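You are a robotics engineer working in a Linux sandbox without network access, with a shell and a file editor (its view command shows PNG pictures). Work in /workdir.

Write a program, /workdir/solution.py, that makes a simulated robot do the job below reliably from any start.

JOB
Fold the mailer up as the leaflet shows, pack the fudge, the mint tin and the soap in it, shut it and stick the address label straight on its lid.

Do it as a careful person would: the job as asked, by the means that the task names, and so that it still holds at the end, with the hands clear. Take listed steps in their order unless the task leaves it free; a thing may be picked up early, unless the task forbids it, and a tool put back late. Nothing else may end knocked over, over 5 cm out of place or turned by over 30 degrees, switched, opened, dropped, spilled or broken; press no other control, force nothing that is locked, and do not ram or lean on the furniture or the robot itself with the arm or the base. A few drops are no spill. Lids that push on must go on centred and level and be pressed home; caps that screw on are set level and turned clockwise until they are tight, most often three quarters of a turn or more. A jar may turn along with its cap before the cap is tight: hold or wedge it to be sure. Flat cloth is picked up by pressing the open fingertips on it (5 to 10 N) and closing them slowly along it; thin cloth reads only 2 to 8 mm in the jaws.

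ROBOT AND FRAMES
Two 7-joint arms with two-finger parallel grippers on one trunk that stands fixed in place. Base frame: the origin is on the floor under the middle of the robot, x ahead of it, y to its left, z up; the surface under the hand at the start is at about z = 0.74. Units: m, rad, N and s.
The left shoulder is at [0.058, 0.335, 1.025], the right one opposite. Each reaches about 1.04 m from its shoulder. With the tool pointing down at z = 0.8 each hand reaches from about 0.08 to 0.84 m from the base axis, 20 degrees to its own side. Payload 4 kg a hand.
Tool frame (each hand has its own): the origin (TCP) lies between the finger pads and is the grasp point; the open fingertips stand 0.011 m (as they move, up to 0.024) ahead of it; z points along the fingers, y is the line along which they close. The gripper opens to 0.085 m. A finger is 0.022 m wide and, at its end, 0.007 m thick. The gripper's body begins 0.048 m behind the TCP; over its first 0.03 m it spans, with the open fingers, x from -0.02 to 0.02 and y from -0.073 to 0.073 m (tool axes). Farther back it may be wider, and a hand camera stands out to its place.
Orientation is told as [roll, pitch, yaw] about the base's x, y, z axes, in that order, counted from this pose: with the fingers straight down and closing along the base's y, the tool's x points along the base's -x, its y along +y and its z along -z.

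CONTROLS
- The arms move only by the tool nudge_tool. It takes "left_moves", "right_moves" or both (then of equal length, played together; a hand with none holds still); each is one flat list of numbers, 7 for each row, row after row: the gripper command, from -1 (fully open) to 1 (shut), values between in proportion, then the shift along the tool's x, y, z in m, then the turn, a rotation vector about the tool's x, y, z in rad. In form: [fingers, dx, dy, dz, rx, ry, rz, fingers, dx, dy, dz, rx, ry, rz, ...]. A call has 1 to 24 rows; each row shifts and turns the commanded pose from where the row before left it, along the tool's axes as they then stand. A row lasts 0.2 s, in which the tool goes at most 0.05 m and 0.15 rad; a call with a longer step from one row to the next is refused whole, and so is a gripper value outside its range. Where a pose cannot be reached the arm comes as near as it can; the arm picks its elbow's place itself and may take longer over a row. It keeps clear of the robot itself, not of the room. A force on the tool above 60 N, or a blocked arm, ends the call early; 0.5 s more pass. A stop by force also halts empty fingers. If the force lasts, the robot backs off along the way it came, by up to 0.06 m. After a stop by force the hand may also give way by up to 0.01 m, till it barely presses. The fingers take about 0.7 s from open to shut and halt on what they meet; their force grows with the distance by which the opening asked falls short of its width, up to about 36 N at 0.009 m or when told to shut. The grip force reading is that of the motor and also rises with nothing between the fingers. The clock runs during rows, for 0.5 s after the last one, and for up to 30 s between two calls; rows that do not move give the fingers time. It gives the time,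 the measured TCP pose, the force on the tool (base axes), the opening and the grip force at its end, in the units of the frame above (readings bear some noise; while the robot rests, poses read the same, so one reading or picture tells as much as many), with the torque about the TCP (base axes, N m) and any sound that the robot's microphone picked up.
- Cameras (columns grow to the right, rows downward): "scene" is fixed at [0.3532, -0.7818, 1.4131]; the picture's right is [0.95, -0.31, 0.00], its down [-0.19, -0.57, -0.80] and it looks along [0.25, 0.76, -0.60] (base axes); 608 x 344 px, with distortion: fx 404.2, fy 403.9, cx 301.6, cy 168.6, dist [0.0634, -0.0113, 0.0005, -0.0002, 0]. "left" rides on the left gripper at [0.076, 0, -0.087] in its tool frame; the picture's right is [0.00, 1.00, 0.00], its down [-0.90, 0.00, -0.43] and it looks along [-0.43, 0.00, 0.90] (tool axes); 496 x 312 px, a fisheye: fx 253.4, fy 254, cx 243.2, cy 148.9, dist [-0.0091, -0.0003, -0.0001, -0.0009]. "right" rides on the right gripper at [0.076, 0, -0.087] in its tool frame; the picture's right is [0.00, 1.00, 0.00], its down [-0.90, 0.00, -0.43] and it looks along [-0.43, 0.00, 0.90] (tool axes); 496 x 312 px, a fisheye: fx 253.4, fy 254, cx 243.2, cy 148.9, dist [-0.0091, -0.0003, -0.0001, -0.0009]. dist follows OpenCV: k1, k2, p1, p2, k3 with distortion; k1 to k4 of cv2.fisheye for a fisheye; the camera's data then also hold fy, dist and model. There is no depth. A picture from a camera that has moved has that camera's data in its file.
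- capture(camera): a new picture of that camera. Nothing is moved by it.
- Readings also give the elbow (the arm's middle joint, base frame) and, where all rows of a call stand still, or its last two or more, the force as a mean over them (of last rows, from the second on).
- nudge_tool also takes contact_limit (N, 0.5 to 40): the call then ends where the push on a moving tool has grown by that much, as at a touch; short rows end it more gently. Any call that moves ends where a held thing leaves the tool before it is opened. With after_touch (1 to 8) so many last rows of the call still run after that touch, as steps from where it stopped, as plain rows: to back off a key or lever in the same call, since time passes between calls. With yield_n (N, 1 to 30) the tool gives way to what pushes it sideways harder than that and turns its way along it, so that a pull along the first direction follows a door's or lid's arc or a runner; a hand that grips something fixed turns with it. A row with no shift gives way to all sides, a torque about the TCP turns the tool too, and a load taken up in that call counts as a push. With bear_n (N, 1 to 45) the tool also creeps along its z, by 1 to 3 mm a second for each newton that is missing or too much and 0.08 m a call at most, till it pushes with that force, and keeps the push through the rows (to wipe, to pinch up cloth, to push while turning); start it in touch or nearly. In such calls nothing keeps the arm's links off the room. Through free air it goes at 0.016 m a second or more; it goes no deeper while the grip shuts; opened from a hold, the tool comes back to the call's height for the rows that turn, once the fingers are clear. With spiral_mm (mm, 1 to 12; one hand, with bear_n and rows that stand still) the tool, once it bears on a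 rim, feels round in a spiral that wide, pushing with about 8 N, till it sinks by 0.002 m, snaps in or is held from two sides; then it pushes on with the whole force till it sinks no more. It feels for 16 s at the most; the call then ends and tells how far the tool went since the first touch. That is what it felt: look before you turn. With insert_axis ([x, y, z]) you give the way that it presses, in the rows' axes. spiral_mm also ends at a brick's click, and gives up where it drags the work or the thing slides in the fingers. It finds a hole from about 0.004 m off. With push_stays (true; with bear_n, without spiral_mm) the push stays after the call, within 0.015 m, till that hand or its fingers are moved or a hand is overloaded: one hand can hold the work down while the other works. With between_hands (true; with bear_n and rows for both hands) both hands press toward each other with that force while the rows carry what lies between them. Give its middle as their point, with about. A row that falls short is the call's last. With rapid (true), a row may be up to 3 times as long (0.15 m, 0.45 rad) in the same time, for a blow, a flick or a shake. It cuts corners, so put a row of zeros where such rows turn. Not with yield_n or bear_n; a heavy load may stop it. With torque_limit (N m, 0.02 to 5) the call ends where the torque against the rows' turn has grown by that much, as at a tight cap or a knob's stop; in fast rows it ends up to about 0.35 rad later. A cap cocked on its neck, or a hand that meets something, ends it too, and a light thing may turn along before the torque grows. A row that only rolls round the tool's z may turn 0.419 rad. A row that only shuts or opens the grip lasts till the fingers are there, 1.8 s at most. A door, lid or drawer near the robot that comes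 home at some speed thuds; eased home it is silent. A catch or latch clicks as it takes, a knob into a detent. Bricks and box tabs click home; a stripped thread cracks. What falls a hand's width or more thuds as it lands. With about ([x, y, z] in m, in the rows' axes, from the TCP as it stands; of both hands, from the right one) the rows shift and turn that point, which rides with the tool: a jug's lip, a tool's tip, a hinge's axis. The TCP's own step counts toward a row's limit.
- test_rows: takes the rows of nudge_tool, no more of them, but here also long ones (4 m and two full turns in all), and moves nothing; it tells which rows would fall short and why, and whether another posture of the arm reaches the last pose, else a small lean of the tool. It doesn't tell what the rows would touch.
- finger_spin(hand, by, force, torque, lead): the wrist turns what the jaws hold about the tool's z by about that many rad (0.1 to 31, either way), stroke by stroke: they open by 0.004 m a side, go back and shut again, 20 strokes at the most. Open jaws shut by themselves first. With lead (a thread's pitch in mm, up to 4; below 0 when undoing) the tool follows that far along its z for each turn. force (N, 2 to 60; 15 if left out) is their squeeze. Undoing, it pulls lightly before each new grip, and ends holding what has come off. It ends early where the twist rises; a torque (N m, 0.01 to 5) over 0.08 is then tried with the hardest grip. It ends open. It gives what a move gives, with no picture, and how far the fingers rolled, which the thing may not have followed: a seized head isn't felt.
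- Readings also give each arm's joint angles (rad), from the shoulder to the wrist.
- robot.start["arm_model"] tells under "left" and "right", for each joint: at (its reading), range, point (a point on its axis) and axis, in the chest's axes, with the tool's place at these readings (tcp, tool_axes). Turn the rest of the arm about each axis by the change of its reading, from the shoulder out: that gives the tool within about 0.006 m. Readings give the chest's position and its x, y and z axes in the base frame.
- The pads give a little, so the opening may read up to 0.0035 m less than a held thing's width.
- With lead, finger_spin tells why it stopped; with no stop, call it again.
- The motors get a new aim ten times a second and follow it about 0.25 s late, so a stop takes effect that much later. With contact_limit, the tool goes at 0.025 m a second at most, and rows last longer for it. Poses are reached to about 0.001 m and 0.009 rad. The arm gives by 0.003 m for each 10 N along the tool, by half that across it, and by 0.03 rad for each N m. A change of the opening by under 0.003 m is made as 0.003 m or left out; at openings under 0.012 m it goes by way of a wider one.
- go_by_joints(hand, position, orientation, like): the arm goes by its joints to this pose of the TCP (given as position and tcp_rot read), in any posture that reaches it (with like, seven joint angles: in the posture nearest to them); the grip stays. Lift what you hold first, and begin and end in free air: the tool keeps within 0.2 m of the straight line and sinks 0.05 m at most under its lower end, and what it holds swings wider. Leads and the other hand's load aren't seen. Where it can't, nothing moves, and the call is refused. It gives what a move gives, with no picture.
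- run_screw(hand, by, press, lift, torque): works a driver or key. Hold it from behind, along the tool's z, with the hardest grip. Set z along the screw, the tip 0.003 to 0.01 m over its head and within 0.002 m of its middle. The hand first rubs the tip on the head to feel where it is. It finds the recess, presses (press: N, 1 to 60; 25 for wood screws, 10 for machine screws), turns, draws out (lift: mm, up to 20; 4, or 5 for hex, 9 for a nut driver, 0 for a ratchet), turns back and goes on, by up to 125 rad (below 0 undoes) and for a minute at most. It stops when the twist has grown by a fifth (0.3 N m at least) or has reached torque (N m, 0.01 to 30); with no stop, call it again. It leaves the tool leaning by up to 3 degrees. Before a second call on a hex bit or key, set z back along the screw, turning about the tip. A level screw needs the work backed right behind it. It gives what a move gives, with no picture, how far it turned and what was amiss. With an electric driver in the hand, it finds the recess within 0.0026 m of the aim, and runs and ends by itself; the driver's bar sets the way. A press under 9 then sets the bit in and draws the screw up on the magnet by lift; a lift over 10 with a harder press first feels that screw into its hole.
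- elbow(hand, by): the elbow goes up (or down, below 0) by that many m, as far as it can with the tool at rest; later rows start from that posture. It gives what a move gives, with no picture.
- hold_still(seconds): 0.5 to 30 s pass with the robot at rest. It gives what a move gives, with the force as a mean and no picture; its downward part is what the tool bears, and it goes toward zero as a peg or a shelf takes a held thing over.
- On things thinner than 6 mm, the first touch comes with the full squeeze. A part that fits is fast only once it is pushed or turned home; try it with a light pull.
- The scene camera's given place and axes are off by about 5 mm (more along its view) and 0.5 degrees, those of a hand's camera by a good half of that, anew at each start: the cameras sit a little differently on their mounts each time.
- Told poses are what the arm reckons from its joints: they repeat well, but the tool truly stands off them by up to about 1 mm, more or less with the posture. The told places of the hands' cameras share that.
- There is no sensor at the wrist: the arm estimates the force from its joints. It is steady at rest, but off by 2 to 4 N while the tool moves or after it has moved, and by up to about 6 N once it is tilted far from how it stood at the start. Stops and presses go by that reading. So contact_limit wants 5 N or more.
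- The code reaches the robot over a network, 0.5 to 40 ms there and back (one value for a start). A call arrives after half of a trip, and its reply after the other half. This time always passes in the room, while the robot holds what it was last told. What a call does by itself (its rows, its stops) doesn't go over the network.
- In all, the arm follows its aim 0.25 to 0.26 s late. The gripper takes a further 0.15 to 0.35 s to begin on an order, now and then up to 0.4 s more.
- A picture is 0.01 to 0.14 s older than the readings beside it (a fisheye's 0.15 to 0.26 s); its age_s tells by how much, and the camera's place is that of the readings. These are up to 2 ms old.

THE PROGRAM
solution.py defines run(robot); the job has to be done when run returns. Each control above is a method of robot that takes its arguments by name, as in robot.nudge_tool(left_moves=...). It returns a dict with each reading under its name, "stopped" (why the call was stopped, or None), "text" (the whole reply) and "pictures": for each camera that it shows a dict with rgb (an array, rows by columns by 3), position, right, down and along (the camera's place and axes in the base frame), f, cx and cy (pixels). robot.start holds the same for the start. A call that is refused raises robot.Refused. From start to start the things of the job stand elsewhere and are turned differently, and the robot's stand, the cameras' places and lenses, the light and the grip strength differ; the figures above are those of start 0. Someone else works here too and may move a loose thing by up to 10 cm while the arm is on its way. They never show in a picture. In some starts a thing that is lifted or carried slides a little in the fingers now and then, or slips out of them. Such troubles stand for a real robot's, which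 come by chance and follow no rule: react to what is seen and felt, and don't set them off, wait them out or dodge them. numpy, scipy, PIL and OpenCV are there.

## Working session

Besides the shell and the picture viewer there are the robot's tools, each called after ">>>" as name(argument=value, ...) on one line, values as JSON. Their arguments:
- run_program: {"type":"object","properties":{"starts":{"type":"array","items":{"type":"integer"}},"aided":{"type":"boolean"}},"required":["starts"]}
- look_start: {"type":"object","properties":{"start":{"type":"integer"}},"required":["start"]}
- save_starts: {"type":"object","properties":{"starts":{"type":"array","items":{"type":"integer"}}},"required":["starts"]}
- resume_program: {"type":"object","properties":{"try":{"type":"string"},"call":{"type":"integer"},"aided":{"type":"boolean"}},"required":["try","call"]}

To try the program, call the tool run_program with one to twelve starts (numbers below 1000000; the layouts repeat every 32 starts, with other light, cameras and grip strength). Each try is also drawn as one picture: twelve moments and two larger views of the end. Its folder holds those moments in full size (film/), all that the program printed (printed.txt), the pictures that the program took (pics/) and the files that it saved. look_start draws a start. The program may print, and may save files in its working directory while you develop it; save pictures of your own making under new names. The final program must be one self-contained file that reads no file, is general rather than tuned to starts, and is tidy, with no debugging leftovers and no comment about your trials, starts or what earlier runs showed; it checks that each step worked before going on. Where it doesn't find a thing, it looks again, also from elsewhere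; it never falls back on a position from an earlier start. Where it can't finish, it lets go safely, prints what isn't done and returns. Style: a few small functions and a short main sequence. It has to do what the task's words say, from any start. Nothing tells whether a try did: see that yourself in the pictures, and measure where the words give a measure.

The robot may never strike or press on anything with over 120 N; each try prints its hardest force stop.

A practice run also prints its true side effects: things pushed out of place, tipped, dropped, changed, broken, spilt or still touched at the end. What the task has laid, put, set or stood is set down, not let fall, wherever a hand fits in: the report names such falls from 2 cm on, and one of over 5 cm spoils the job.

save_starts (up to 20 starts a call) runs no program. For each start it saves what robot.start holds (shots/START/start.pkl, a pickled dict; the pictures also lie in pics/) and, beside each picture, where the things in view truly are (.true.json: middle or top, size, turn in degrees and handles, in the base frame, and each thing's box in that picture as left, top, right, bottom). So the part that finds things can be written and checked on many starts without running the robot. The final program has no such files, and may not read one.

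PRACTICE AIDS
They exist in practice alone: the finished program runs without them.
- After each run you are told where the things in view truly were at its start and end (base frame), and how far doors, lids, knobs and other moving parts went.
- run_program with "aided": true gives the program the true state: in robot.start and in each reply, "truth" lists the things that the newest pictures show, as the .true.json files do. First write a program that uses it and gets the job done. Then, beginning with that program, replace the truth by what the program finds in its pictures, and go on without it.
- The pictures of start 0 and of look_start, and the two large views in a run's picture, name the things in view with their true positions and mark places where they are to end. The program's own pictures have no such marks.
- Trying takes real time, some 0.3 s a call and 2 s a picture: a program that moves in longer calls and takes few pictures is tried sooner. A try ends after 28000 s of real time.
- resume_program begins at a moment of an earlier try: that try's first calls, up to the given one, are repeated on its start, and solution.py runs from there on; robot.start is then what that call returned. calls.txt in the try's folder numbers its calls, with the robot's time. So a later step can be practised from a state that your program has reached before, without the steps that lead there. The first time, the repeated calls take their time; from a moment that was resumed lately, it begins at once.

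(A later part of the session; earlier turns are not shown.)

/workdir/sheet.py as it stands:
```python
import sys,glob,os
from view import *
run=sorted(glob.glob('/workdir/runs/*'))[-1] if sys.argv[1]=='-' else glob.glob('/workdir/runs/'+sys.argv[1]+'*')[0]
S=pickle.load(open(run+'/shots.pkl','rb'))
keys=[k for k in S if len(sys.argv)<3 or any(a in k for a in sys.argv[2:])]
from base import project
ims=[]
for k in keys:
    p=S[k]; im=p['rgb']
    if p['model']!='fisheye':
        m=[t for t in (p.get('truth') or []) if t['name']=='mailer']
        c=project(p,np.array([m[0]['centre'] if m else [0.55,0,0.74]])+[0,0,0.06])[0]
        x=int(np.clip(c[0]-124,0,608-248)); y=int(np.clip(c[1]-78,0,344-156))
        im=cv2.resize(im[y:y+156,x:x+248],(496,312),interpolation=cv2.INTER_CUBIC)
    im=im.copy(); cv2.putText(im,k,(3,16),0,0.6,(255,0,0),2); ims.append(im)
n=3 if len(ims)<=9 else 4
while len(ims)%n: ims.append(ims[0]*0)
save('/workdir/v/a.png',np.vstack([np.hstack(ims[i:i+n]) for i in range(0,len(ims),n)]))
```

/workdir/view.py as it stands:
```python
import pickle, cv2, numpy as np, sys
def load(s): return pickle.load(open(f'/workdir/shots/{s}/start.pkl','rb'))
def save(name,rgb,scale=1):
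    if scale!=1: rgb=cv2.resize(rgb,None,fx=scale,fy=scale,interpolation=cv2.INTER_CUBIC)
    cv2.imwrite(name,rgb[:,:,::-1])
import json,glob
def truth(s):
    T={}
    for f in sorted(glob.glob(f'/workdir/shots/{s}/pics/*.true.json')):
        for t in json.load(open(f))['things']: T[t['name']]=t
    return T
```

>>> resume_program(try="019_start15", call=78, aided=true)

```text
start 15: the program ran to its end; ended at 256 s after 38 calls; force stops 0; side effects: none; picture: runs/023_start15/film.png
truly, at the start (base frame, m): mailer middle [0.496, 0.001, 0.741], turned -93.0 degrees; fudge middle [0.788, 0.176, 0.748], turned -34.0 degrees; mailer inside top [0.5, 0.0, 0.743], turned -93.0 degrees; mint tin middle [0.607, 0.335, 0.748], turned -76.0 degrees; soap middle [0.72, 0.339, 0.748], turned -93.0 degrees; address label middle [0.537, -0.445, 0.816], turned -80.0 degrees; mailer left inner wall middle [0.507, 0.209, 0.741], turned to 0.0 degrees (shut 90.0, open 0.0); mailer left wall top middle [0.505, 0.171, 0.741], turned to 0.0 degrees (shut 90.0, open 0.0); mailer left outer wall middle [0.503, 0.133, 0.741], turned to -0.0 degrees (shut 90.0, open 0.0); mailer left back ear middle [0.594, 0.117, 0.741], turned to 0.0 degrees (shut 90.0, open 0.0); mailer left front ear middle [0.41, 0.126, 0.741], turned to -0.0 degrees (shut 90.0, open 0.0); mailer right front ear middle [0.398, -0.116, 0.741], turned to -0.0 degrees (shut 90.0, open 0.0); mailer right outer wall middle [0.49, -0.132, 0.741], turned to -0.0 degrees (shut 90.0, open 0.0); mailer right wall top middle [0.488, -0.17, 0.741], turned to 0.0 degrees (shut 90.0, open 0.0); mailer right inner wall middle [0.486, -0.207, 0.741], turned to 0.0 degrees (shut 90.0, open 0.0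); mailer left lid wing middle [0.687, 0.104, 0.741], turned to 0.0 degrees (shut 90.0, open 0.0)
truly, at the end (base frame, m): mailer middle [0.516, 0.002, 0.741], turned -94.0 degrees; fudge middle [0.788, 0.176, 0.748], turned -34.0 degrees; mailer inside top [0.52, 0.002, 0.743], turned -94.0 degrees; mint tin middle [0.607, 0.335, 0.748], turned -76.0 degrees; soap middle [0.72, 0.339, 0.748], turned -93.0 degrees; address label middle [0.537, -0.445, 0.816], turned -80.0 degrees; mailer left front ear middle [0.478, 0.1, 0.781], turned to 89.8 degrees (shut 90.0, open 0.0); mailer left back ear middle [0.569, 0.094, 0.782], turned to 89.3 degrees (shut 90.0, open 0.0); mailer left lid wing middle [0.631, 0.108, 0.858], turned to 0.0 degrees (shut 90.0, open 0.0); mailer left inner wall middle [0.527, 0.173, 0.776], turned to 92.0 degrees (shut 90.0, open 0.0); mailer front wall middle [0.446, 0.007, 0.774], turned to 72.1 degrees (shut 90.0, open 0.0); mailer lid middle [0.624, -0.005, 0.858], turned to -0.1 degrees (shut 90.0, open 0.0); mailer left outer wall middle [0.524, 0.135, 0.742], turned to 0.6 degrees (shut 90.0, open 0.0); mailer back wall middle [0.588, -0.003, 0.773], turned to 67.2 degrees (shut 90.0, open 0.0); mailer left wall top middle [0.527, 0.173, 0.742], turned to 2.7 degrees (shut 90.0, open 0.0); mailer tuck flap middle [0.658, -0.007, 0.939], turned to -0.0 degrees (shut 90.0, open 0.0)
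truly, parts that move: mailer left inner wall turns from 90 (shut) to 0 (open) degrees: 0 at the start, 0 to 154.7 on the way, 92 at the end; mailer left wall top turns from 90 (shut) to 0 (open) degrees: 0 at the start, 0 to 13.4 on the way, 2.7 at the end; mailer left outer wall turns from 90 (shut) to 0 (open) degrees: -0 at the start, -0 to 4.2 on the way, 0.6 at the end; mailer left back ear turns from 90 (shut) to 0 (open) degrees: 0 at the start, 0 to 89.3 on the way, 89.3 at the end; mailer left front ear turns from 90 (shut) to 0 (open) degrees: -0 at the start, -0 to 90.2 on the way, 89.8 at the end; mailer right front ear turns from 90 (shut) to 0 (open) degrees: -0 at the start, -0 to 93.2 on the way, 93.2 at the end; mailer right outer wall turns from 90 (shut) to 0 (open) degrees: -0 at the start, -0 to -0 on the way, 0 at the end; mailer right wall top turns from 90 (shut) to 0 (open) degrees: 0 at the start, 0 to 0 on the way, 0 at the end
```

```bash
cd /workdir && ./lg | cut -c1-160 | grep -v "snap.*t[0-9]*$"; python3 sheet.py -
```

```text
hold t204 r:e-0.2,-1.6,12.9 F-2,-6,22 w0 | (0.516, 0.002, -94.0, 0) B=67 F=72 Lbe=89 Lfe=90 Rbe=88 Rfe=93
lifted t210 l:e-0.6,0.8,3.1 F-1,2,8 w0 Li=88
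off t211 l:e-1.4,0.1,0.2 F-1,-1,-1 w0 Li=42
up t215 l:e-0.7,-0.0,0.3 F0,3,-2 w0 Li=81 Lo=4 Lt=9
over t217 l:e-1.1,-0.7,1.7 F-0,2,6 w0 Li=155 Lo=-0 Lt=13
wait8 t225
back t227 l:e-0.7,-0.3,0.5 F-1,1,-2 w0 Li=92 Lt=3
lifted t233 l:e-1.1,-0.3,-0.7 F-1,3,-1 w0
rel t235 l:e-0.5,-0.5,-0.5 F0,-1,1 w45 Li=83 Lt=1
s1 t237 l:e-0.8,-0.7,-0.1 F-0,-0,-0 w45 Li=92 Lt=3
s2 t238 l:e-1.2,-0.4,-0.6 F-1,1,0 w45
s4 t244 l:e-1.0,0.2,0.0 F1,2,-2 w45
w0.033 t245 l:e-0.5,0.6,-0.4 F-1,-1,-1 w33
w0.021 t247 l:e-0.7,0.8,0.2 F-0,-2,-2 w21
pinch t249 l:e-1.0,0.9,-0.1 F-1,-1,0 w3
wait3 t252
open t254 l:e-0.6,0.5,-0.5 F-1,0,0 w50
up t255 l:e-0.9,0.0,0.0 F-1,-0,-1 w50
up t256 l:e-1.3,-0.4,-0.4 F0,-1,-1 w50
real 60.36971569061279
```

View /workdir/v/a.png

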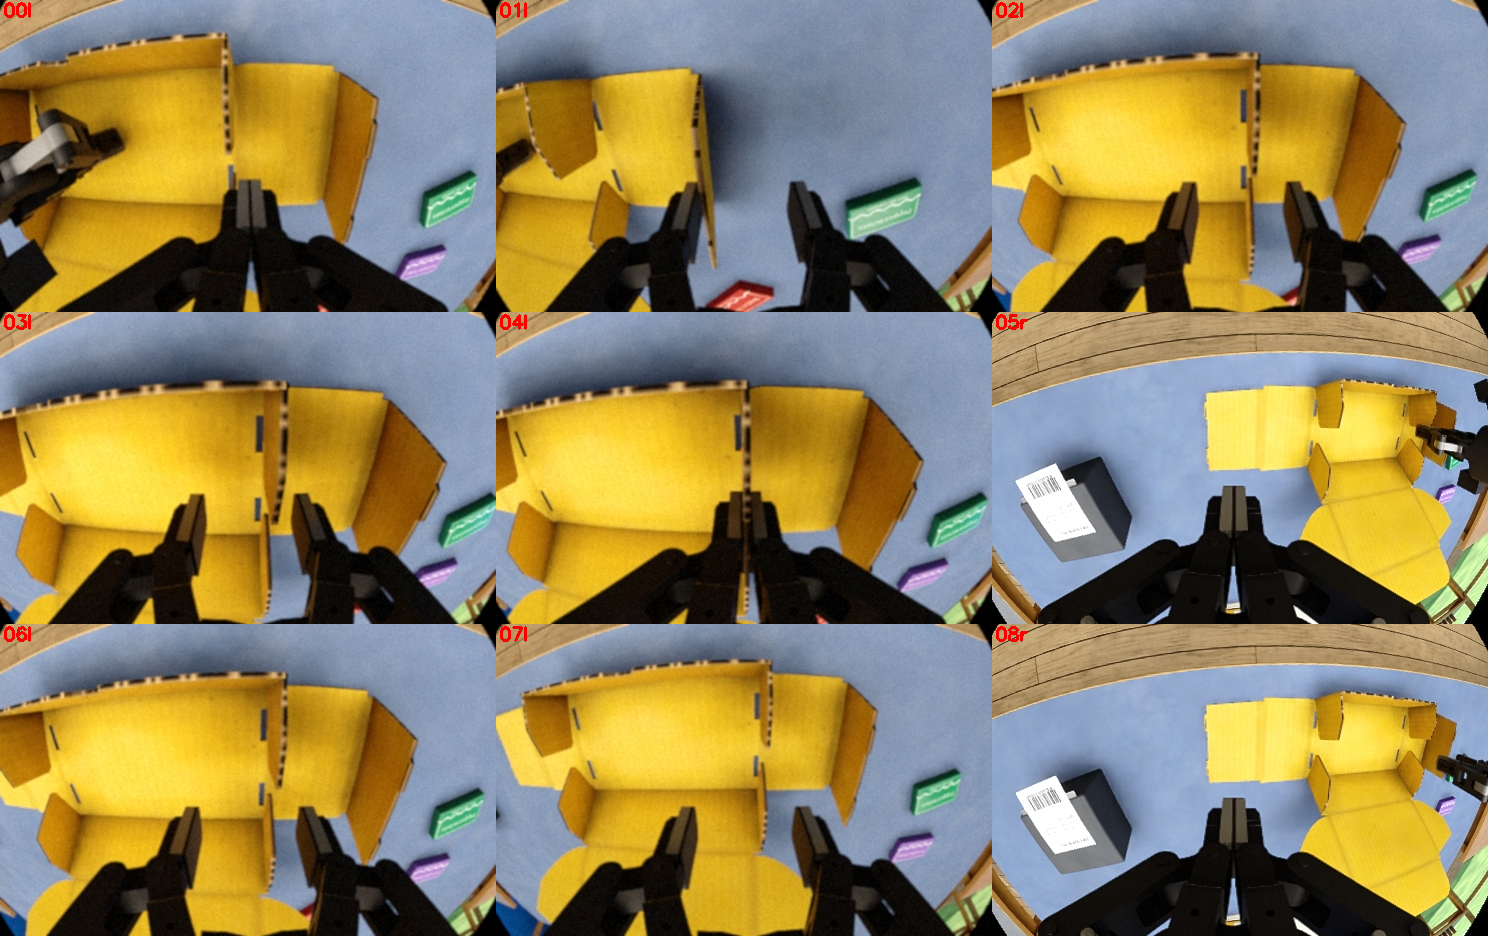

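```bash
cd /workdir && ls
```

```text
base.py
dev.py
e1.py
e2.py
e3.py
e4.py
e5.py
e6.py
e7.py
e8.py
e9.py
lg
log.txt
mk
mock.py
mv0.py
outline.py
pics
runs
sheet.py
shots
shots.pkl
solution.py
st1.py
start0
v
view.py
```

```bash
cd /workdir && cat base.py dev.py
```

```text
import numpy as np, cv2, pickle
from scipy.spatial.transform import Rotation as Rot

DOWN = np.diag([-1.0, 1.0, -1.0])
def rpy_to_R(rpy): return Rot.from_euler('xyz', rpy).as_matrix() @ DOWN
def R_to_rpy(R): return Rot.from_matrix(R @ DOWN).as_euler('xyz')
def unit(v):
    v = np.asarray(v, float); return v / np.linalg.norm(v)
def Kof(p): return np.array([[p['f'], 0, p['cx']], [0, p['fy'], p['cy']], [0, 0, 1.0]])
def axes(p): return np.array([p['right'], p['down'], p['along']], float)
def project(p, P):
    P = np.asarray(P, float)
    c = (P - p['position']) @ axes(p).T
    x, y, z = c[..., 0], c[..., 1], c[..., 2]
    k = p['dist']
    if p['model'] == 'fisheye':
        r = np.hypot(x, y) + 1e-12
        t = np.arctan2(r, z); t2 = t * t
        s = t * (1 + t2 * (k[0] + t2 * (k[1] + t2 * (k[2] + t2 * k[3])))) / r
        u, v = x * s, y * s
        ok = t < 1.3
    else:
        ok = z > 0.02
        z = np.where(ok, z, 1)
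        a, b = x / z, y / z; r2 = a * a + b * b
        ok &= r2 < 1.5
        g = 1 + r2 * (k[0] + r2 * (k[1] + r2 * k[4]))
        u = a * g + 2 * k[2] * a * b + k[3] * (r2 + 2 * a * a)
        v = b * g + k[2] * (r2 + 2 * b * b) + 2 * k[3] * a * b
    out = np.stack([p['f'] * u + p['cx'], p['fy'] * v + p['cy']], -1)
    out[~ok] = -1e4
    return out
def rays(p, uv):
    uv = np.asarray(uv, float).reshape(-1, 1, 2)
    d = np.asarray(p['dist'], float)
    n = cv2.fisheye.undistortPoints(uv, Kof(p), d) if p['model'] == 'fisheye' else cv2.undistortPoints(uv, Kof(p), d)
    n = np.c_[n.reshape(-1, 2), np.ones(len(uv))]
    r = n @ axes(p)
    return r / np.linalg.norm(r, axis=1)[:, None]
def on_plane(p, uv, z):
    r = rays(p, uv); o = np.asarray(p['position'])
    return o + r * ((z - o[2]) / r[:, 2])[:, None]
def ortho(p, origin, ex, ey, w, h, res):
    i, j = np.meshgrid(np.arange(w), np.arange(h))
    P = np.asarray(origin) + res * (i[..., None] * np.asarray(ex) + j[..., None] * np.asarray(ey))
    m = project(p, P).astype(np.float32)
    return cv2.remap(p['rgb'], m[..., 0], m[..., 1], cv2.INTER_CUBIC)
import time
LOG = open('log.txt', 'w')
def log(*a): print(*a, file=LOG, flush=True)
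np.set_printoptions(precision=4, suppress=True, linewidth=200)
CAM_P = np.array([0.076, 0, -0.087])
CAM_R = np.array([[0, 1, 0], [-0.9023, 0, -0.4312], [-0.4312, 0, 0.9023]])
TABLE = 0.74
rad = np.radians
def frame(R=np.eye(3), p=(0, 0, 0)):
    T = np.eye(4); T[:3, :3] = R; T[:3, 3] = p; return T
def shift(x=0, y=0, z=0): return frame(p=(x, y, z))
def turn(axis, deg): return frame(Rot.from_euler(axis, deg, degrees=True).as_matrix())
FLIP = frame(DOWN)
inv = np.linalg.inv
def tip_ahead(w): return np.sqrt(0.0575 ** 2 - (w / 2 - 0.0057) ** 2) - 0.033
def blend(A, B, t):
    w = Rot.from_matrix(A[:3, :3].T @ B[:3, :3]).as_rotvec()
    return frame(A[:3, :3] @ Rot.from_rotvec(w * t).as_matrix(), A[:3, 3] + t * (B[:3, 3] - A[:3, 3]))
def apart(A, B): return np.linalg.norm(A[:3, 3] - B[:3, 3]), Rot.from_matrix(A[:3, :3].T @ B[:3, :3]).magnitude()
SHORT = {'front wall': 'F', 'back wall': 'B', 'lid': 'Lid', 'tuck flap': 'T'}
for a in ('left', 'right'):
    for k, v in {'front ear': 'fe', 'back ear': 'be', 'outer wall': 'o', 'wall top': 't', 'inner wall': 'i', 'lid wing': 'w'}.items():
        SHORT[a + ' ' + k] = a[0].upper() + v
class Bot:
    def __init__(s, robot):
        s.r = robot; s.last = robot.start; s.shots = {}; s.tr = {}; s.told = {}
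        s.cmd = {h: s.pose(h) for h in ('left', 'right')}
        s.w = {h: min(0.085, s.last[h + '_opening']) if s.last[h + '_opening'] > 0.005 else 0 for h in s.cmd}
        s.note(s.last); s.t0 = time.time()
    def note(s, r):
        s.seen = {t['name']: t for t in r.get('truth', [])}; s.tr.update(s.seen)
    def box(s):
        m = s.tr['mailer']; return shift(m['centre'][0], m['centre'][1], TABLE) @ turn('z', m['yaw'])
    def pose(s, h): return frame(rpy_to_R(s.last[h + '_tcp_rot']), s.last[h + '_position'])
    def rows(s, h, way, step):
        out = []; A = s.cmd[h]
        for B in way:
            if np.isscalar(B):
                s.w[h] = B; out.append([1 - 2 * B / 0.085] + [0] * 6); continue
            d, a = apart(A, B); n = int(max(1, np.ceil(d / step), np.ceil(a / min(0.14, step * 8))))
            P = A
            for i in range(n):
                Q = blend(A, B, (i + 1) / n); D = inv(P) @ Q; P = Q
                out.append([1 - 2 * s.w[h] / 0.085, *D[:3, 3], *Rot.from_matrix(D[:3, :3]).as_rotvec()])
            A = B
        s.cmd[h] = A
        return out
    def go(s, tag='', step=0.04, left=None, right=None, sync=False, **kw):
        ways = {h: w for h, w in (('left', left), ('right', right)) if w is not None}
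        if sync:
            for h in ways: s.cmd[h] = s.pose(h)
        R = {h: s.rows(h, w, step) for h, w in ways.items()}
        n = max(map(len, R.values()))
        for h in R: R[h] += [[R[h][-1][0]] + [0] * 6] * (n - len(R[h]))
        for i in range(0, n, 24):
            s.last = s.r.nudge_tool(**{h + '_moves': [float(x) for r in R[h][i:i + 24] for x in r] for h in R}, **kw)
            s.extra()
            if s.last['stopped'] or 'out of reach' in s.last['text']: break
        s.note(s.last)
        if tag: s.say(tag, R)
        if s.last['stopped'] or 'out of reach' in s.last['text']:
            for h in R: s.cmd[h] = s.pose(h)
    def extra(s):
        for l in s.last['text'].split('\n'):
            if not l.startswith(('time_s', 'left_', 'right_', 'chest', 'left joints allow', 'right joints allow')): log('   >>', l[:300])
    def say(s, tag, hands=()):
        o = f"{tag} t{s.last['time_s']:.0f}"
        for h in hands:
            P = s.pose(h); o += f" {h[0]}:e" + ','.join(f'{v:.1f}' for v in (P - s.cmd[h])[:3, 3] * 1000) + ' F' + ','.join(f'{v:.0f}' for v in s.last[h + '_ft_force']) + f" w{s.last[h + '_opening'] * 1000:.0f}"
        m = s.seen.get('mailer')
        now = {SHORT[k[7:]]: t['now'] for k, t in s.seen.items() if 'now' in t}
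        if m:
            v = (m['centre'][0], m['centre'][1], m['yaw'], m['tilt'])
            if v != s.told.get('m'): o += f" | {v}"; s.told['m'] = v
        for k, v in sorted(now.items()):
            if abs(v - s.told.get(k, 0)) > 1.9: o += f" {k}={v:.0f}"; s.told[k] = v
        log(o)
    def snap(s, cam, name=None):
        r = s.r.capture(camera=cam); s.note(r)
        name = name or f'{len(s.shots):02d}{cam[0]}'
        s.shots[name] = dict(r['pictures'][cam], truth=r.get('truth'), poses={h: s.pose(h) for h in s.cmd})
        s.say('  snap ' + name)
    def dump(s):
        pickle.dump(s.shots, open('shots.pkl', 'wb')); log('real', time.time() - s.t0)
def tip(B, x, y, z, yaw=0, lx=0, ly=0, w=0.0):
    """finger tips at x,y,z of box frame; wrist leans toward +X by lx and +Y by ly degrees; yaw 0: camera toward -Y."""
    return B @ shift(x, y, z) @ turn('x', -ly) @ turn('y', lx) @ turn('z', yaw + 90) @ FLIP @ shift(z=-tip_ahead(w))
def fold(a): return turn('y', -a)
ZH = 0.00125
def wallH(sy): return shift(0, sy * 0.059, ZH) @ turn('z', sy * 90)
def sideH(sx): return shift(sx * 0.0983, 0, ZH) @ turn('z', 90 - sx * 90)
def earH(sx, sy, a): return wallH(sy) @ fold(a) @ shift(0, -sx * sy * 0.095) @ turn('z', -sx * sy * 90)
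def pt(T, x=0, y=0, z=0): return (T @ [x, y, z, 1])[:3]
def wait(b, t): b.last = b.r.hold_still(seconds=t); b.note(b.last); b.say(f'wait{t}')
def lift(b, h, H, y, L, flip, to=90, r=None):
    """H hinge frame in base; flip=+1 camera toward hinge -y."""
    def Q(a, r, dz=0): return H @ shift(r * np.cos(rad(a)) + 0.0075, y, r * np.sin(rad(a)) - ZH - 0.0006 + dz) @ turn('z', flip * 90) @ FLIP @ shift(z=-tip_ahead(0))
    b.go('', **{h: [0.0, Q(0, L + 0.008, 0.1), Q(0, L + 0.008, 0.01)]})
    b.go('down', step=0.004, **{h: [Q(0, L + 0.008)]})
    b.go('in', step=0.003, **{h: [Q(0, L - 0.002)]})
    b.go('lifted', **{h: [Q(k, L - 0.002, -np.interp(k, [30, 90], [0, 0.012])) for k in range(5, to + 1, 5)]})
    return Q
```

```bash
cd /workdir && cat st1.py e8.py mk lg sheet.py mock.py
```

```text
HAND = {-1: 'left', 1: 'right'}
def hold(b, h, P, w, z=0.0025, push=0.012):
    up = lambda d: shift(z=z + d) @ P
    b.go('', **{h: [w, up(0.1), up(0.012)]})
    b.go('hold', step=0.006, **{h: [up(-push)]})
def rise(b, h, d=0.1):
    T = shift(z=d) @ b.cmd[h]; b.go('', **{h: [T]})
    if b.last['stopped']: b.go('', **{h: [T]})
def park(b, *sxs):
    B = b.box()
    b.go('', **{HAND[sx]: [tip(B, sx * 0.24, -0.03, 0.2, 0, sx * 10)] for sx in sxs})
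def flip(b, h, H, y, L, yaw, d, off=True):
    """friction lift; yaw: tool yaw relative to hinge frame (+-90: back of finger)"""
    half = 0.011 if yaw % 180 == 0 else 0.0075
    def Q(a, r, dz=0): return H @ shift(r * np.cos(rad(a)) + half, y, r * np.sin(rad(a)) - ZH - 0.001 + dz) @ turn('z', yaw) @ FLIP @ shift(z=-tip_ahead(0))
    b.go('', **{h: [0.0, Q(0, L + 0.008, 0.1), Q(0, L + 0.008, 0.01)]})
    b.go('', step=0.004, **{h: [Q(0, L + 0.008)]})
    b.go('', **{h: [Q(0, L), Q(0, L - d)]})
    arc = np.r_[0.005, np.arange(0.015, L * 1.5, 0.015), L * np.pi / 2]
    b.go('lifted', **{h: [Q(np.degrees(k / L), L - d) for k in arc]})
    if off: b.go('off', **{h: [Q(75, L), Q(60, L + 0.02)]})
def front(b):
    B = b.box()
    hold(b, 'left', tip(B, 0.031, 0.04, 0, 0, -32, 6), 0.0, z=0.0075, push=0.017)
    flip(b, 'right', B @ wallH(-1), 0.025, 0.068, 180, 0.008)
    B = b.box()
    P = lambda d, z: tip(B, 0.04, -0.059 - d - 0.011, z, 0, 10)
    A = lambda a: P(0.05 * np.cos(rad(a)), 0.05 * np.sin(rad(a)) + 0.002)
    b.go('', right=[P(0.085, 0.08), P(0.085, 0.008)])
    b.go('up', step=0.015, right=[P(0.065, 0.008), P(0.05, 0.018), P(0.03, 0.036), A(90)])
    b.go('over', right=[A(a) for a in np.linspace(100, 141, 6)])
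    wait(b, 8)
    b.go('back', right=[A(a) for a in np.linspace(130, 80, 5)] + [P(0.02, 0.12)])
    rise(b, 'left'); park(b, -1, 1)
def back(b):
    B = b.box()
    b.go('', left=[0.0, tip(B, -0.2, 0.0, 0.2, 90), tip(B, -0.17, 0.088, 0.12, 180)])
    hold(b, 'right', tip(B, 0.0, 0.088, 0, 0, 25), 0.0, z=0.0055)
    flip(b, 'left', B @ earH(-1, 1, 0), -0.029, 0.053, 90, 0.005)
    B = b.box()
    def G(a, e, back=0.0, s=22):
        return B @ earH(-1, 1, a) @ fold(e) @ shift(0.016, -0.038) @ turn('z', -s) @ turn('y', -90) @ turn('z', -90) @ shift(z=-tip_ahead(0) - back)
    b.go('pre', left=[0.025, G(0, 45, 0.06)])
    b.go('at', left=[G(0, 45)], step=0.015)
    b.go('grip', left=[0.0])
    rise(b, 'right'); park(b, 1)
    E = lambda a: np.interp(a, [0, 80, 100, 147], [45, 0, -3, -18])
    for a0, a1 in ((0, 90), (90, 146)):
        b.go(f'a{a1}', left=[G(a, E(a)) for a in np.linspace(a0, a1, 10)[1:]])
    wait(b, 8)
    b.go('ret', left=[G(a, E(a)) for a in np.linspace(140, 82, 10)[1:]])
    b.go('open', left=[0.04])
    b.go('out', left=[G(82, 0, 0.06)])
    b.go('', left=[tip(B, -0.24, 0.0, 0.2, 90, -20)]); park(b, -1)
def drag(b, h, T):
    B = b.box(); g = tip(np.eye(4), 0, -0.015, 0, 0, 0, -8, w=0.07)
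    hold(b, h, B @ g, 0.07, z=0.004, push=0.005)
    b.go('drag', step=0.015, **{h: [T @ inv(B) @ b.cmd[h]]})
    rise(b, h); park(b, -1 if h == 'left' else 1)
def ears(b, sx):
    B = b.box(); h = HAND[sx]
    hold(b, HAND[-sx], tip(B, 0.04 if sx < 0 else -0.025, -0.005, 0, 0, 0, -12, w=0.04), 0.04, z=0.005)
    for sy in (-1, 1):
        def Q(a, r=0.042, out=0.0):
            p = pt(earH(sx, sy, 85) @ fold(a), r, 0, -0.009)
            az = -sx * sy * np.interp(a, [0, 150], [-15, 25])
            return B @ shift(p[0], p[1], np.interp(a, [0, 90], [0.012, 0.02])) @ turn('z', az) @ tip(np.eye(4), 0, 0, 0, 0, sx * (52 if sy > 0 else 42)) @ shift(z=-out)
        b.go('', **{h: [0.0, shift(z=0.04) @ Q(-45, 0.05, out=0.08)]})
        b.go('e30', **{h: [Q(-45, 0.05), Q(-45, 0.05)] + [Q(a) for a in range(-20, 31, 10)]})
        b.go('e90', **{h: [Q(a) for a in range(40, 91, 10)]})
        b.go('e150', **{h: [Q(a) for a in range(100, 161, 10)]})
        wait(b, 8)
        b.go('rel', **{h: [Q(a) for a in range(130, 69, -20)] + [Q(70, out=0.12)]})
    park(b, sx); b.snap(h); rise(b, HAND[-sx]); park(b, -sx)
def side(b, sx):
    B = b.box(); h = HAND[sx]; o = HAND[-sx]
    hold(b, o, tip(B, sx * 0.0, -0.005, 0, -sx * 30, -sx * 16, -8), 0.0, z=0.007, push=0.015)
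    flip(b, h, B @ sideH(sx) @ shift(0.0759), 0, 0.0653, 90 * sx, 0.005)
    B = b.box()
    P = lambda d, z: tip(B, sx * (0.1742 + d + 0.0075), 0, z, 0, sx * 15)
    A = lambda a: P(0.04 * np.cos(rad(a)), 0.04 * np.sin(rad(a)) + 0.002)
    b.go('', **{h: [P(0.075, 0.06), P(0.075, 0.015)]})
    b.go('up', step=0.015, **{h: [P(0.06, 0.015), P(0.045, 0.022), P(0.025, 0.036), A(90)]})
    b.go('over', **{h: [A(a) for a in np.linspace(100, 170, 7)]})
    wait(b, 8)
    b.go('back', **{h: [A(a) for a in np.linspace(150, 80, 5)] + [P(0.02, 0.06)]})
    flip(b, h, B @ sideH(sx), 0, 0.0772, 90 * sx, 0.006, off=False)
    b.snap(h)
    B = b.box()
    P = lambda x, z, w=0.045, lean=0: tip(B, sx * x, -0.008, z, 0, sx * lean, -8, w=w) @ shift(y=-sx * w / 2)
    b.go('rel', **{h: [P(0.14, 0.075, 0), P(0.18, 0.07, 0), 0.045, P(0.18, 0.06)]})
    b.snap(h)
    b.go('s1', step=0.015, **{h: [P(0.15, 0.06), P(0.11, 0.074)]})
    b.go('s2', step=0.015, **{h: [P(0.085, 0.074), P(0.066, 0.066)]})
    b.go('', **{o: [shift(z=0.025) @ b.cmd[o], tip(B, -sx * 0.06, -0.005, 0.09, -sx * 30, -sx * 25, -8)]}); park(b, -sx)
    b.snap(h)
    b.go('s4', step=0.01, **{h: [P(0.062, 0.042)]})
    b.snap(h)
    for w in (0.033, 0.021): b.go(f'w{w}', **{h: [w, P(0.102 - w, 0.042, w)]})
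    b.go('pinch', **{h: [0.009, P(0.0902, 0.042, 0.009), 0.0]})
    wait(b, 3)
    b.snap(h); b.snap(o)
    b.go('open', **{h: [0.05, P(0.055, 0.042, 0.05)]})
    b.go('up', **{h: [P(0.055, 0.075, 0.05)]})
    b.snap(h)
    b.go('up', **{h: [P(0.055, 0.12, 0.05)]})
    b.snap(h); b.snap(o)
def run(robot):
    b = Bot(robot)
    side(b, -1)
    b.dump()
#!/bin/sh
cd /workdir; cat base.py dev.py "$@" > solution.py
#!/bin/sh
cd /workdir; d=$(ls -d runs/${1}* | tail -1); cat $d/log.txt; tail -15 $d/printed.txt
import sys,glob,os
from view import *
run=sorted(glob.glob('/workdir/runs/*'))[-1] if sys.argv[1]=='-' else glob.glob('/workdir/runs/'+sys.argv[1]+'*')[0]
S=pickle.load(open(run+'/shots.pkl','rb'))
keys=[k for k in S if len(sys.argv)<3 or any(a in k for a in sys.argv[2:])]
from base import project
ims=[]
for k in keys:
    p=S[k]; im=p['rgb']
    if p['model']!='fisheye':
        m=[t for t in (p.get('truth') or []) if t['name']=='mailer']
        c=project(p,np.array([m[0]['centre'] if m else [0.55,0,0.74]])+[0,0,0.06])[0]
        x=int(np.clip(c[0]-124,0,608-248)); y=int(np.clip(c[1]-78,0,344-156))
        im=cv2.resize(im[y:y+156,x:x+248],(496,312),interpolation=cv2.INTER_CUBIC)
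    im=im.copy(); cv2.putText(im,k,(3,16),0,0.6,(255,0,0),2); ims.append(im)
n=3 if len(ims)<=9 else 4
while len(ims)%n: ims.append(ims[0]*0)
save('/workdir/v/a.png',np.vstack([np.hstack(ims[i:i+n]) for i in range(0,len(ims),n)]))
"""kinematic dry run: python3 mock.py x y yaw  (solution.py) -> reach / hand-hand clearance per call"""
import sys, numpy as np
from scipy.spatial import cKDTree
from scipy.spatial.transform import Rotation as Rot
DOWN = np.diag([-1.0, 1.0, -1.0])
def boxp(x0,x1,y0,y1,z0,z1,d=0.006):
    g=[np.linspace(a,b,max(2,int(abs(b-a)/d)+1)) for a,b in((x0,x1),(y0,y1),(z0,z1))]
    I=np.stack(np.meshgrid(*[np.arange(len(a)) for a in g],indexing='ij'),-1).reshape(-1,3)
    keep=((I==0)|(I==[len(a)-1 for a in g])).any(1)
    return np.stack(np.meshgrid(*g,indexing='ij'),-1).reshape(-1,3)[keep]
_c={}
def cloud(w):
    w=round(w,2)
    if w in _c: return _c[w]
    t=np.sqrt(0.0575**2-(w/2-0.0057)**2)-0.033; P=[];N=[]
    def add(n,p): P.append(p); N.extend([n]*len(p))
    for s in(1,-1):
        add('pad',boxp(-.011,.011,s*w/2,s*(w/2+.0075),t-.04,t))
        a=np.array([w/2+.031,t-.047]); b=np.array([.062+.011*min(1,w/.04),-.064-.02*w/.085])
        for k in np.linspace(0,1,9):
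            y,z=a+k*(b-a); add('link',boxp(-.019,.019,s*(y-.025),s*y,z-.002,z+.002))
    th=np.linspace(0,6.28,36)
    for z in np.arange(-.32,-.047,.008):
        r=.047 if z<-.14 else .04
        add('body',np.c_[(r if z<-.078 else .02)*np.cos(th),r*np.sin(th),th*0+z])
    add('cam',boxp(.058,.096,-.02,.02,-.115,-.078)); add('bracket',boxp(.04,.085,-.025,.025,-.17,-.11))
    add('box',boxp(-.07,-.04,-.02,.02,-.125,-.095))
    _c[w]=np.vstack(P),np.array(N); return _c[w]
SH={'left':np.array([.058,.335,1.025]),'right':np.array([.058,-.335,1.025])}
def reach(h,T):
    W=T[:3,3]-.3095*T[:3,2]; d=np.linalg.norm(W-SH[h]); return min(d-.245,.733-d)
def world(T,w): P,N=cloud(w); return P@T[:3,:3].T+T[:3,3],N
def clearance(TL,wl,TR,wr):
    A,NA=world(TL,wl);B,NB=world(TR,wr); d,i=cKDTree(A).query(B,distance_upper_bound=.05); k=d.argmin()
    return (d[k],NA[i[k]],NB[k]) if np.isfinite(d[k]) else (.05,'','')
class Mock:
    class Refused(Exception): pass
    def __init__(s,x,y,yaw):
        s.T={h:np.eye(4) for h in SH}; s.w={h:.085 for h in SH}; s.t=0; s.n=0; s.yaw={h:0 for h in SH}
        for h,p in(('left',[.5,.25,1.0]),('right',[.45,-.25,1.05])): s.T[h][:3,:3]=DOWN; s.T[h][:3,3]=p
        s.truth=[dict(name='mailer',centre=[x,y,.741],yaw=yaw,tilt=0)]; s.start=s.reply()
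    def reply(s):
        r=dict(time_s=s.t,stopped=None,text='time_s',truth=s.truth,pictures={c:{} for c in('left','right','scene')})
        for h in SH: r.update({h+'_position':s.T[h][:3,3].copy(),h+'_tcp_rot':Rot.from_matrix(s.T[h][:3,:3]@DOWN).as_euler('xyz'),h+'_opening':s.w[h],h+'_ft_force':[0,0,0],h+'_joint angles':[0]*7})
        return r
    def capture(s,camera): return s.reply()
    def hold_still(s,seconds): s.t+=seconds; return s.reply()
    def nudge_tool(s,**k):
        M={h:np.reshape(k[h+'_moves'],(-1,7)) for h in SH if h+'_moves' in k}; s.n+=1
        best=(1,);rc={h:1 for h in M};low={h:(1,'') for h in M}
        for i in range(len(next(iter(M.values())))):
            for h in M:
                r=M[h][i];D=np.eye(4);D[:3,3]=r[1:4];D[:3,:3]=Rot.from_rotvec(r[4:]).as_matrix(); s.T[h]=s.T[h]@D; s.w[h]=(1-r[0])*.0425
                s.yaw[h]-=np.degrees(r[6])
                rc[h]=min(rc[h],reach(h,s.T[h])); P,N=world(s.T[h],s.w[h]); m=N!='pad'; j=P[m,2].argmin(); low[h]=min(low[h],(P[m,2][j]-.74,str(N[m][j])))
            best=min(best,clearance(s.T['left'],s.w['left'],s.T['right'],s.w['right'])); s.t+=.2
        s.t+=.5; o=''
        if best[0]<.015: o+=f' HANDS {best[0]*1000:.0f} {best[1]}-{best[2]}'
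        for h in M:
            if rc[h]<.02: o+=f' REACH {h} {rc[h]*1000:.0f}'
            if low[h][0]<.015: o+=f' LOW {h} {low[h][0]*1000:.0f} {low[h][1]}'
            y=s.yaw[h]*(1 if h=='left' else -1)
            if not -45<y<295: o+=f' YAW {h} {s.yaw[h]:.0f}'
        if o:
            f=sys._getframe(); ln=[]
            while f:
                if f.f_code.co_filename=='solution.py' and f.f_code.co_name!='go': ln.append(f'{f.f_code.co_name}:{f.f_lineno}')
                if f.f_code.co_name=='go': ln.append(repr(f.f_locals.get('tag')))
                f=f.f_back
            print(' '.join(ln),o)
        return s.reply()
if __name__=='__main__':
    g={}; exec(compile(open('solution.py').read(),'solution.py','exec'),g); m=Mock(*map(float,sys.argv[1:4])); g['run'](m); print('time',m.t)
```

View /workdir/start0/pics/000_scene.png

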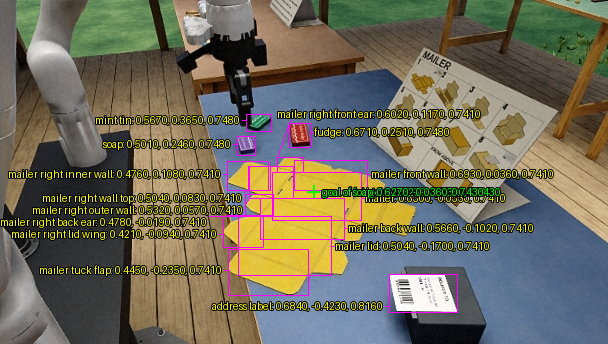

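```bash
cd /workdir && ls runs v && python3 sheet.py 023 && ./lg 023 && ls runs/023*; cat view.py; python3 -c "
import json
print(json.dumps(json.load(open('shots/15/pics/000_scene.true.json')))[:6000])" 
```

```text
runs:
003_start2
004_start2
005_start2
006_start2
007_start2
008_start2
008_start34
009_start15
009_start28
009_start30
009_start31
009_start4
010_start15
011_start15
012_start15
013_start15
014_start15
015_start15
015_start28
016_start2
017_start15
018_start15
019_start15
020_start15
021_start15
022_start15
023_start15

v:
a.png
b.png
c.png
hold t204 r:e-0.2,-1.6,12.9 F-2,-6,22 w0 | (0.516, 0.002, -94.0, 0) B=67 F=72 Lbe=89 Lfe=90 Rbe=88 Rfe=93
lifted t210 l:e-0.6,0.8,3.1 F-1,2,8 w0 Li=88
off t211 l:e-1.4,0.1,0.2 F-1,-1,-1 w0 Li=42
up t215 l:e-0.7,-0.0,0.3 F0,3,-2 w0 Li=81 Lo=4 Lt=9
over t217 l:e-1.1,-0.7,1.7 F-0,2,6 w0 Li=155 Lo=-0 Lt=13
wait8 t225
back t227 l:e-0.7,-0.3,0.5 F-1,1,-2 w0 Li=92 Lt=3
lifted t233 l:e-1.1,-0.3,-0.7 F-1,3,-1 w0
  snap 00l t233
rel t235 l:e-0.5,-0.5,-0.5 F0,-1,1 w45 Li=83 Lt=1
  snap 01l t235
s1 t237 l:e-0.8,-0.7,-0.1 F-0,-0,-0 w45 Li=92 Lt=3
s2 t238 l:e-1.2,-0.4,-0.6 F-1,1,0 w45
  snap 02l t242
s4 t244 l:e-1.0,0.2,0.0 F1,2,-2 w45
  snap 03l t244
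w0.033 t245 l:e-0.5,0.6,-0.4 F-1,-1,-1 w33
w0.021 t247 l:e-0.7,0.8,0.2 F-0,-2,-2 w21
pinch t249 l:e-1.0,0.9,-0.1 F-1,-1,0 w3
wait3 t252
  snap 04l t252
  snap 05r t252
open t254 l:e-0.6,0.5,-0.5 F-1,0,0 w50
up t255 l:e-0.9,0.0,0.0 F-1,-0,-1 w50
  snap 06l t255
up t256 l:e-1.3,-0.4,-0.4 F0,-1,-1 w50
  snap 07l t256
  snap 08r t256
real 60.36971569061279
calls.txt
film
film.png
log.txt
pics
printed.txt
shots.pkl
solution.py
import pickle, cv2, numpy as np, sys
def load(s): return pickle.load(open(f'/workdir/shots/{s}/start.pkl','rb'))
def save(name,rgb,scale=1):
    if scale!=1: rgb=cv2.resize(rgb,None,fx=scale,fy=scale,interpolation=cv2.INTER_CUBIC)
    cv2.imwrite(name,rgb[:,:,::-1])
import json,glob
def truth(s):
    T={}
    for f in sorted(glob.glob(f'/workdir/shots/{s}/pics/*.true.json')):
        for t in json.load(open(f))['things']: T[t['name']]=t
    return T
{"time_s": 0.0, "things": [{"name": "mailer", "centre": [0.496, 0.001, 0.741], "size": [0.196, 0.118, 0.003], "yaw": -93.0, "tilt": 0, "foot_top_z": [0.74, 0.743], "box": [250, 156, 295, 206]}, {"name": "fudge", "centre": [0.788, 0.176, 0.748], "size": [0.11, 0.054, 0.016], "yaw": -34.0, "tilt": 0, "foot_top_z": [0.74, 0.756], "box": [317, 120, 347, 136]}, {"name": "mailer inside", "top": [0.5, 0.0, 0.743], "size": [0.152, 0.091], "yaw": -93.0}, {"name": "mint tin", "centre": [0.607, 0.335, 0.748], "size": [0.08, 0.048, 0.016], "yaw": -76.0, "tilt": 0, "foot_top_z": [0.74, 0.756], "box": [274, 104, 287, 120]}, {"name": "soap", "centre": [0.72, 0.339, 0.748], "size": [0.074, 0.046, 0.016], "yaw": -93.0, "tilt": 0, "foot_top_z": [0.74, 0.756], "box": [296, 99, 310, 114]}, {"name": "address label", "centre": [0.537, -0.445, 0.816], "size": [0.076, 0.1, 0.0], "yaw": -80.0, "tilt": 0, "foot_top_z": [0.815, 0.816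], "box": [306, 270, 359, 320]}, {"name": "mailer left inner wall", "centre": [0.507, 0.209, 0.741], "handles": [[0.508, 0.235, 0.741]], "moves": "turns", "axis": [1.0, -0.05, 0.0], "pivot": [0.505, 0.175, 0.741], "now": 0.0, "shut_open": [90.0, 0.0], "box": [246, 130, 277, 147]}, {"name": "mailer left wall top", "centre": [0.505, 0.171, 0.741], "moves": "turns", "axis": [1.0, -0.05, 0.0], "pivot": [0.505, 0.168, 0.741], "now": 0.0, "shut_open": [90.0, 0.0], "box": [248, 141, 278, 149]}, {"name": "mailer left outer wall", "centre": [0.503, 0.133, 0.741], "moves": "turns", "axis": [1.0, -0.05, 0.0], "pivot": [0.501, 0.099, 0.741], "now": -0.0, "shut_open": [90.0, 0.0], "box": [247, 143, 282, 161]}, {"name": "mailer left back ear", "centre": [0.594, 0.117, 0.741], "handles": [[0.592, 0.138, 0.741]], "moves": "turns", "axis": [1.0, -0.05, 0.0], "pivot": [0.595, 0.091, 0.741], "now": 0.0, "shut_open": [90.0, 0.0], "box": [281, 143, 300, 156]}, {"name": "mailer left front ear", "centre": [0.41, 0.126, 0.741], "handles": [[0.415, 0.147, 0.741]], "moves": "turns", "axis": [1.0, -0.05, 0.0], "pivot": [0.407, 0.1, 0.741], "now": -0.0, "shut_open": [90.0, 0.0], "box": [232, 153, 249, 166]}, {"name": "mailer right front ear", "centre": [0.398, -0.116, 0.741], "handles": [[0.401, -0.137, 0.741]], "moves": "turns", "axis": [-1.0, 0.05, 0.0], "pivot": [0.398, -0.089, 0.741], "now": -0.0, "shut_open": [90.0, 0.0], "box": [239, 206, 261, 223]}, {"name": "mailer right outer wall", "centre": [0.49, -0.132, 0.741], "moves": "turns", "axis": [-1.0, 0.05, 0.0], "pivot": [0.491, -0.098, 0.741], "now": -0.0, "shut_open": [90.0, 0.0], "box": [260, 197, 302, 224]}, {"name": "mailer right wall top", "centre": [0.488, -0.17, 0.741], "moves": "turns", "axis": [-1.0, 0.05, 0.0], "pivot": [0.488, -0.166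, 0.741], "now": 0.0, "shut_open": [90.0, 0.0], "box": [265, 216, 301, 226]}, {"name": "mailer right inner wall", "centre": [0.486, -0.207, 0.741], "handles": [[0.485, -0.233, 0.741]], "moves": "turns", "axis": [-1.0, 0.05, 0.0], "pivot": [0.488, -0.173, 0.741], "now": 0.0, "shut_open": [90.0, 0.0], "box": [265, 218, 306, 245]}, {"name": "mailer left lid wing", "centre": [0.687, 0.104, 0.741], "handles": [[0.7, 0.13, 0.741]], "moves": "turns", "axis": [1.0, -0.05, 0.0], "pivot": [0.684, 0.078, 0.741], "now": 0.0, "shut_open": [90.0, 0.0], "box": [302, 139, 329, 154]}]}
```

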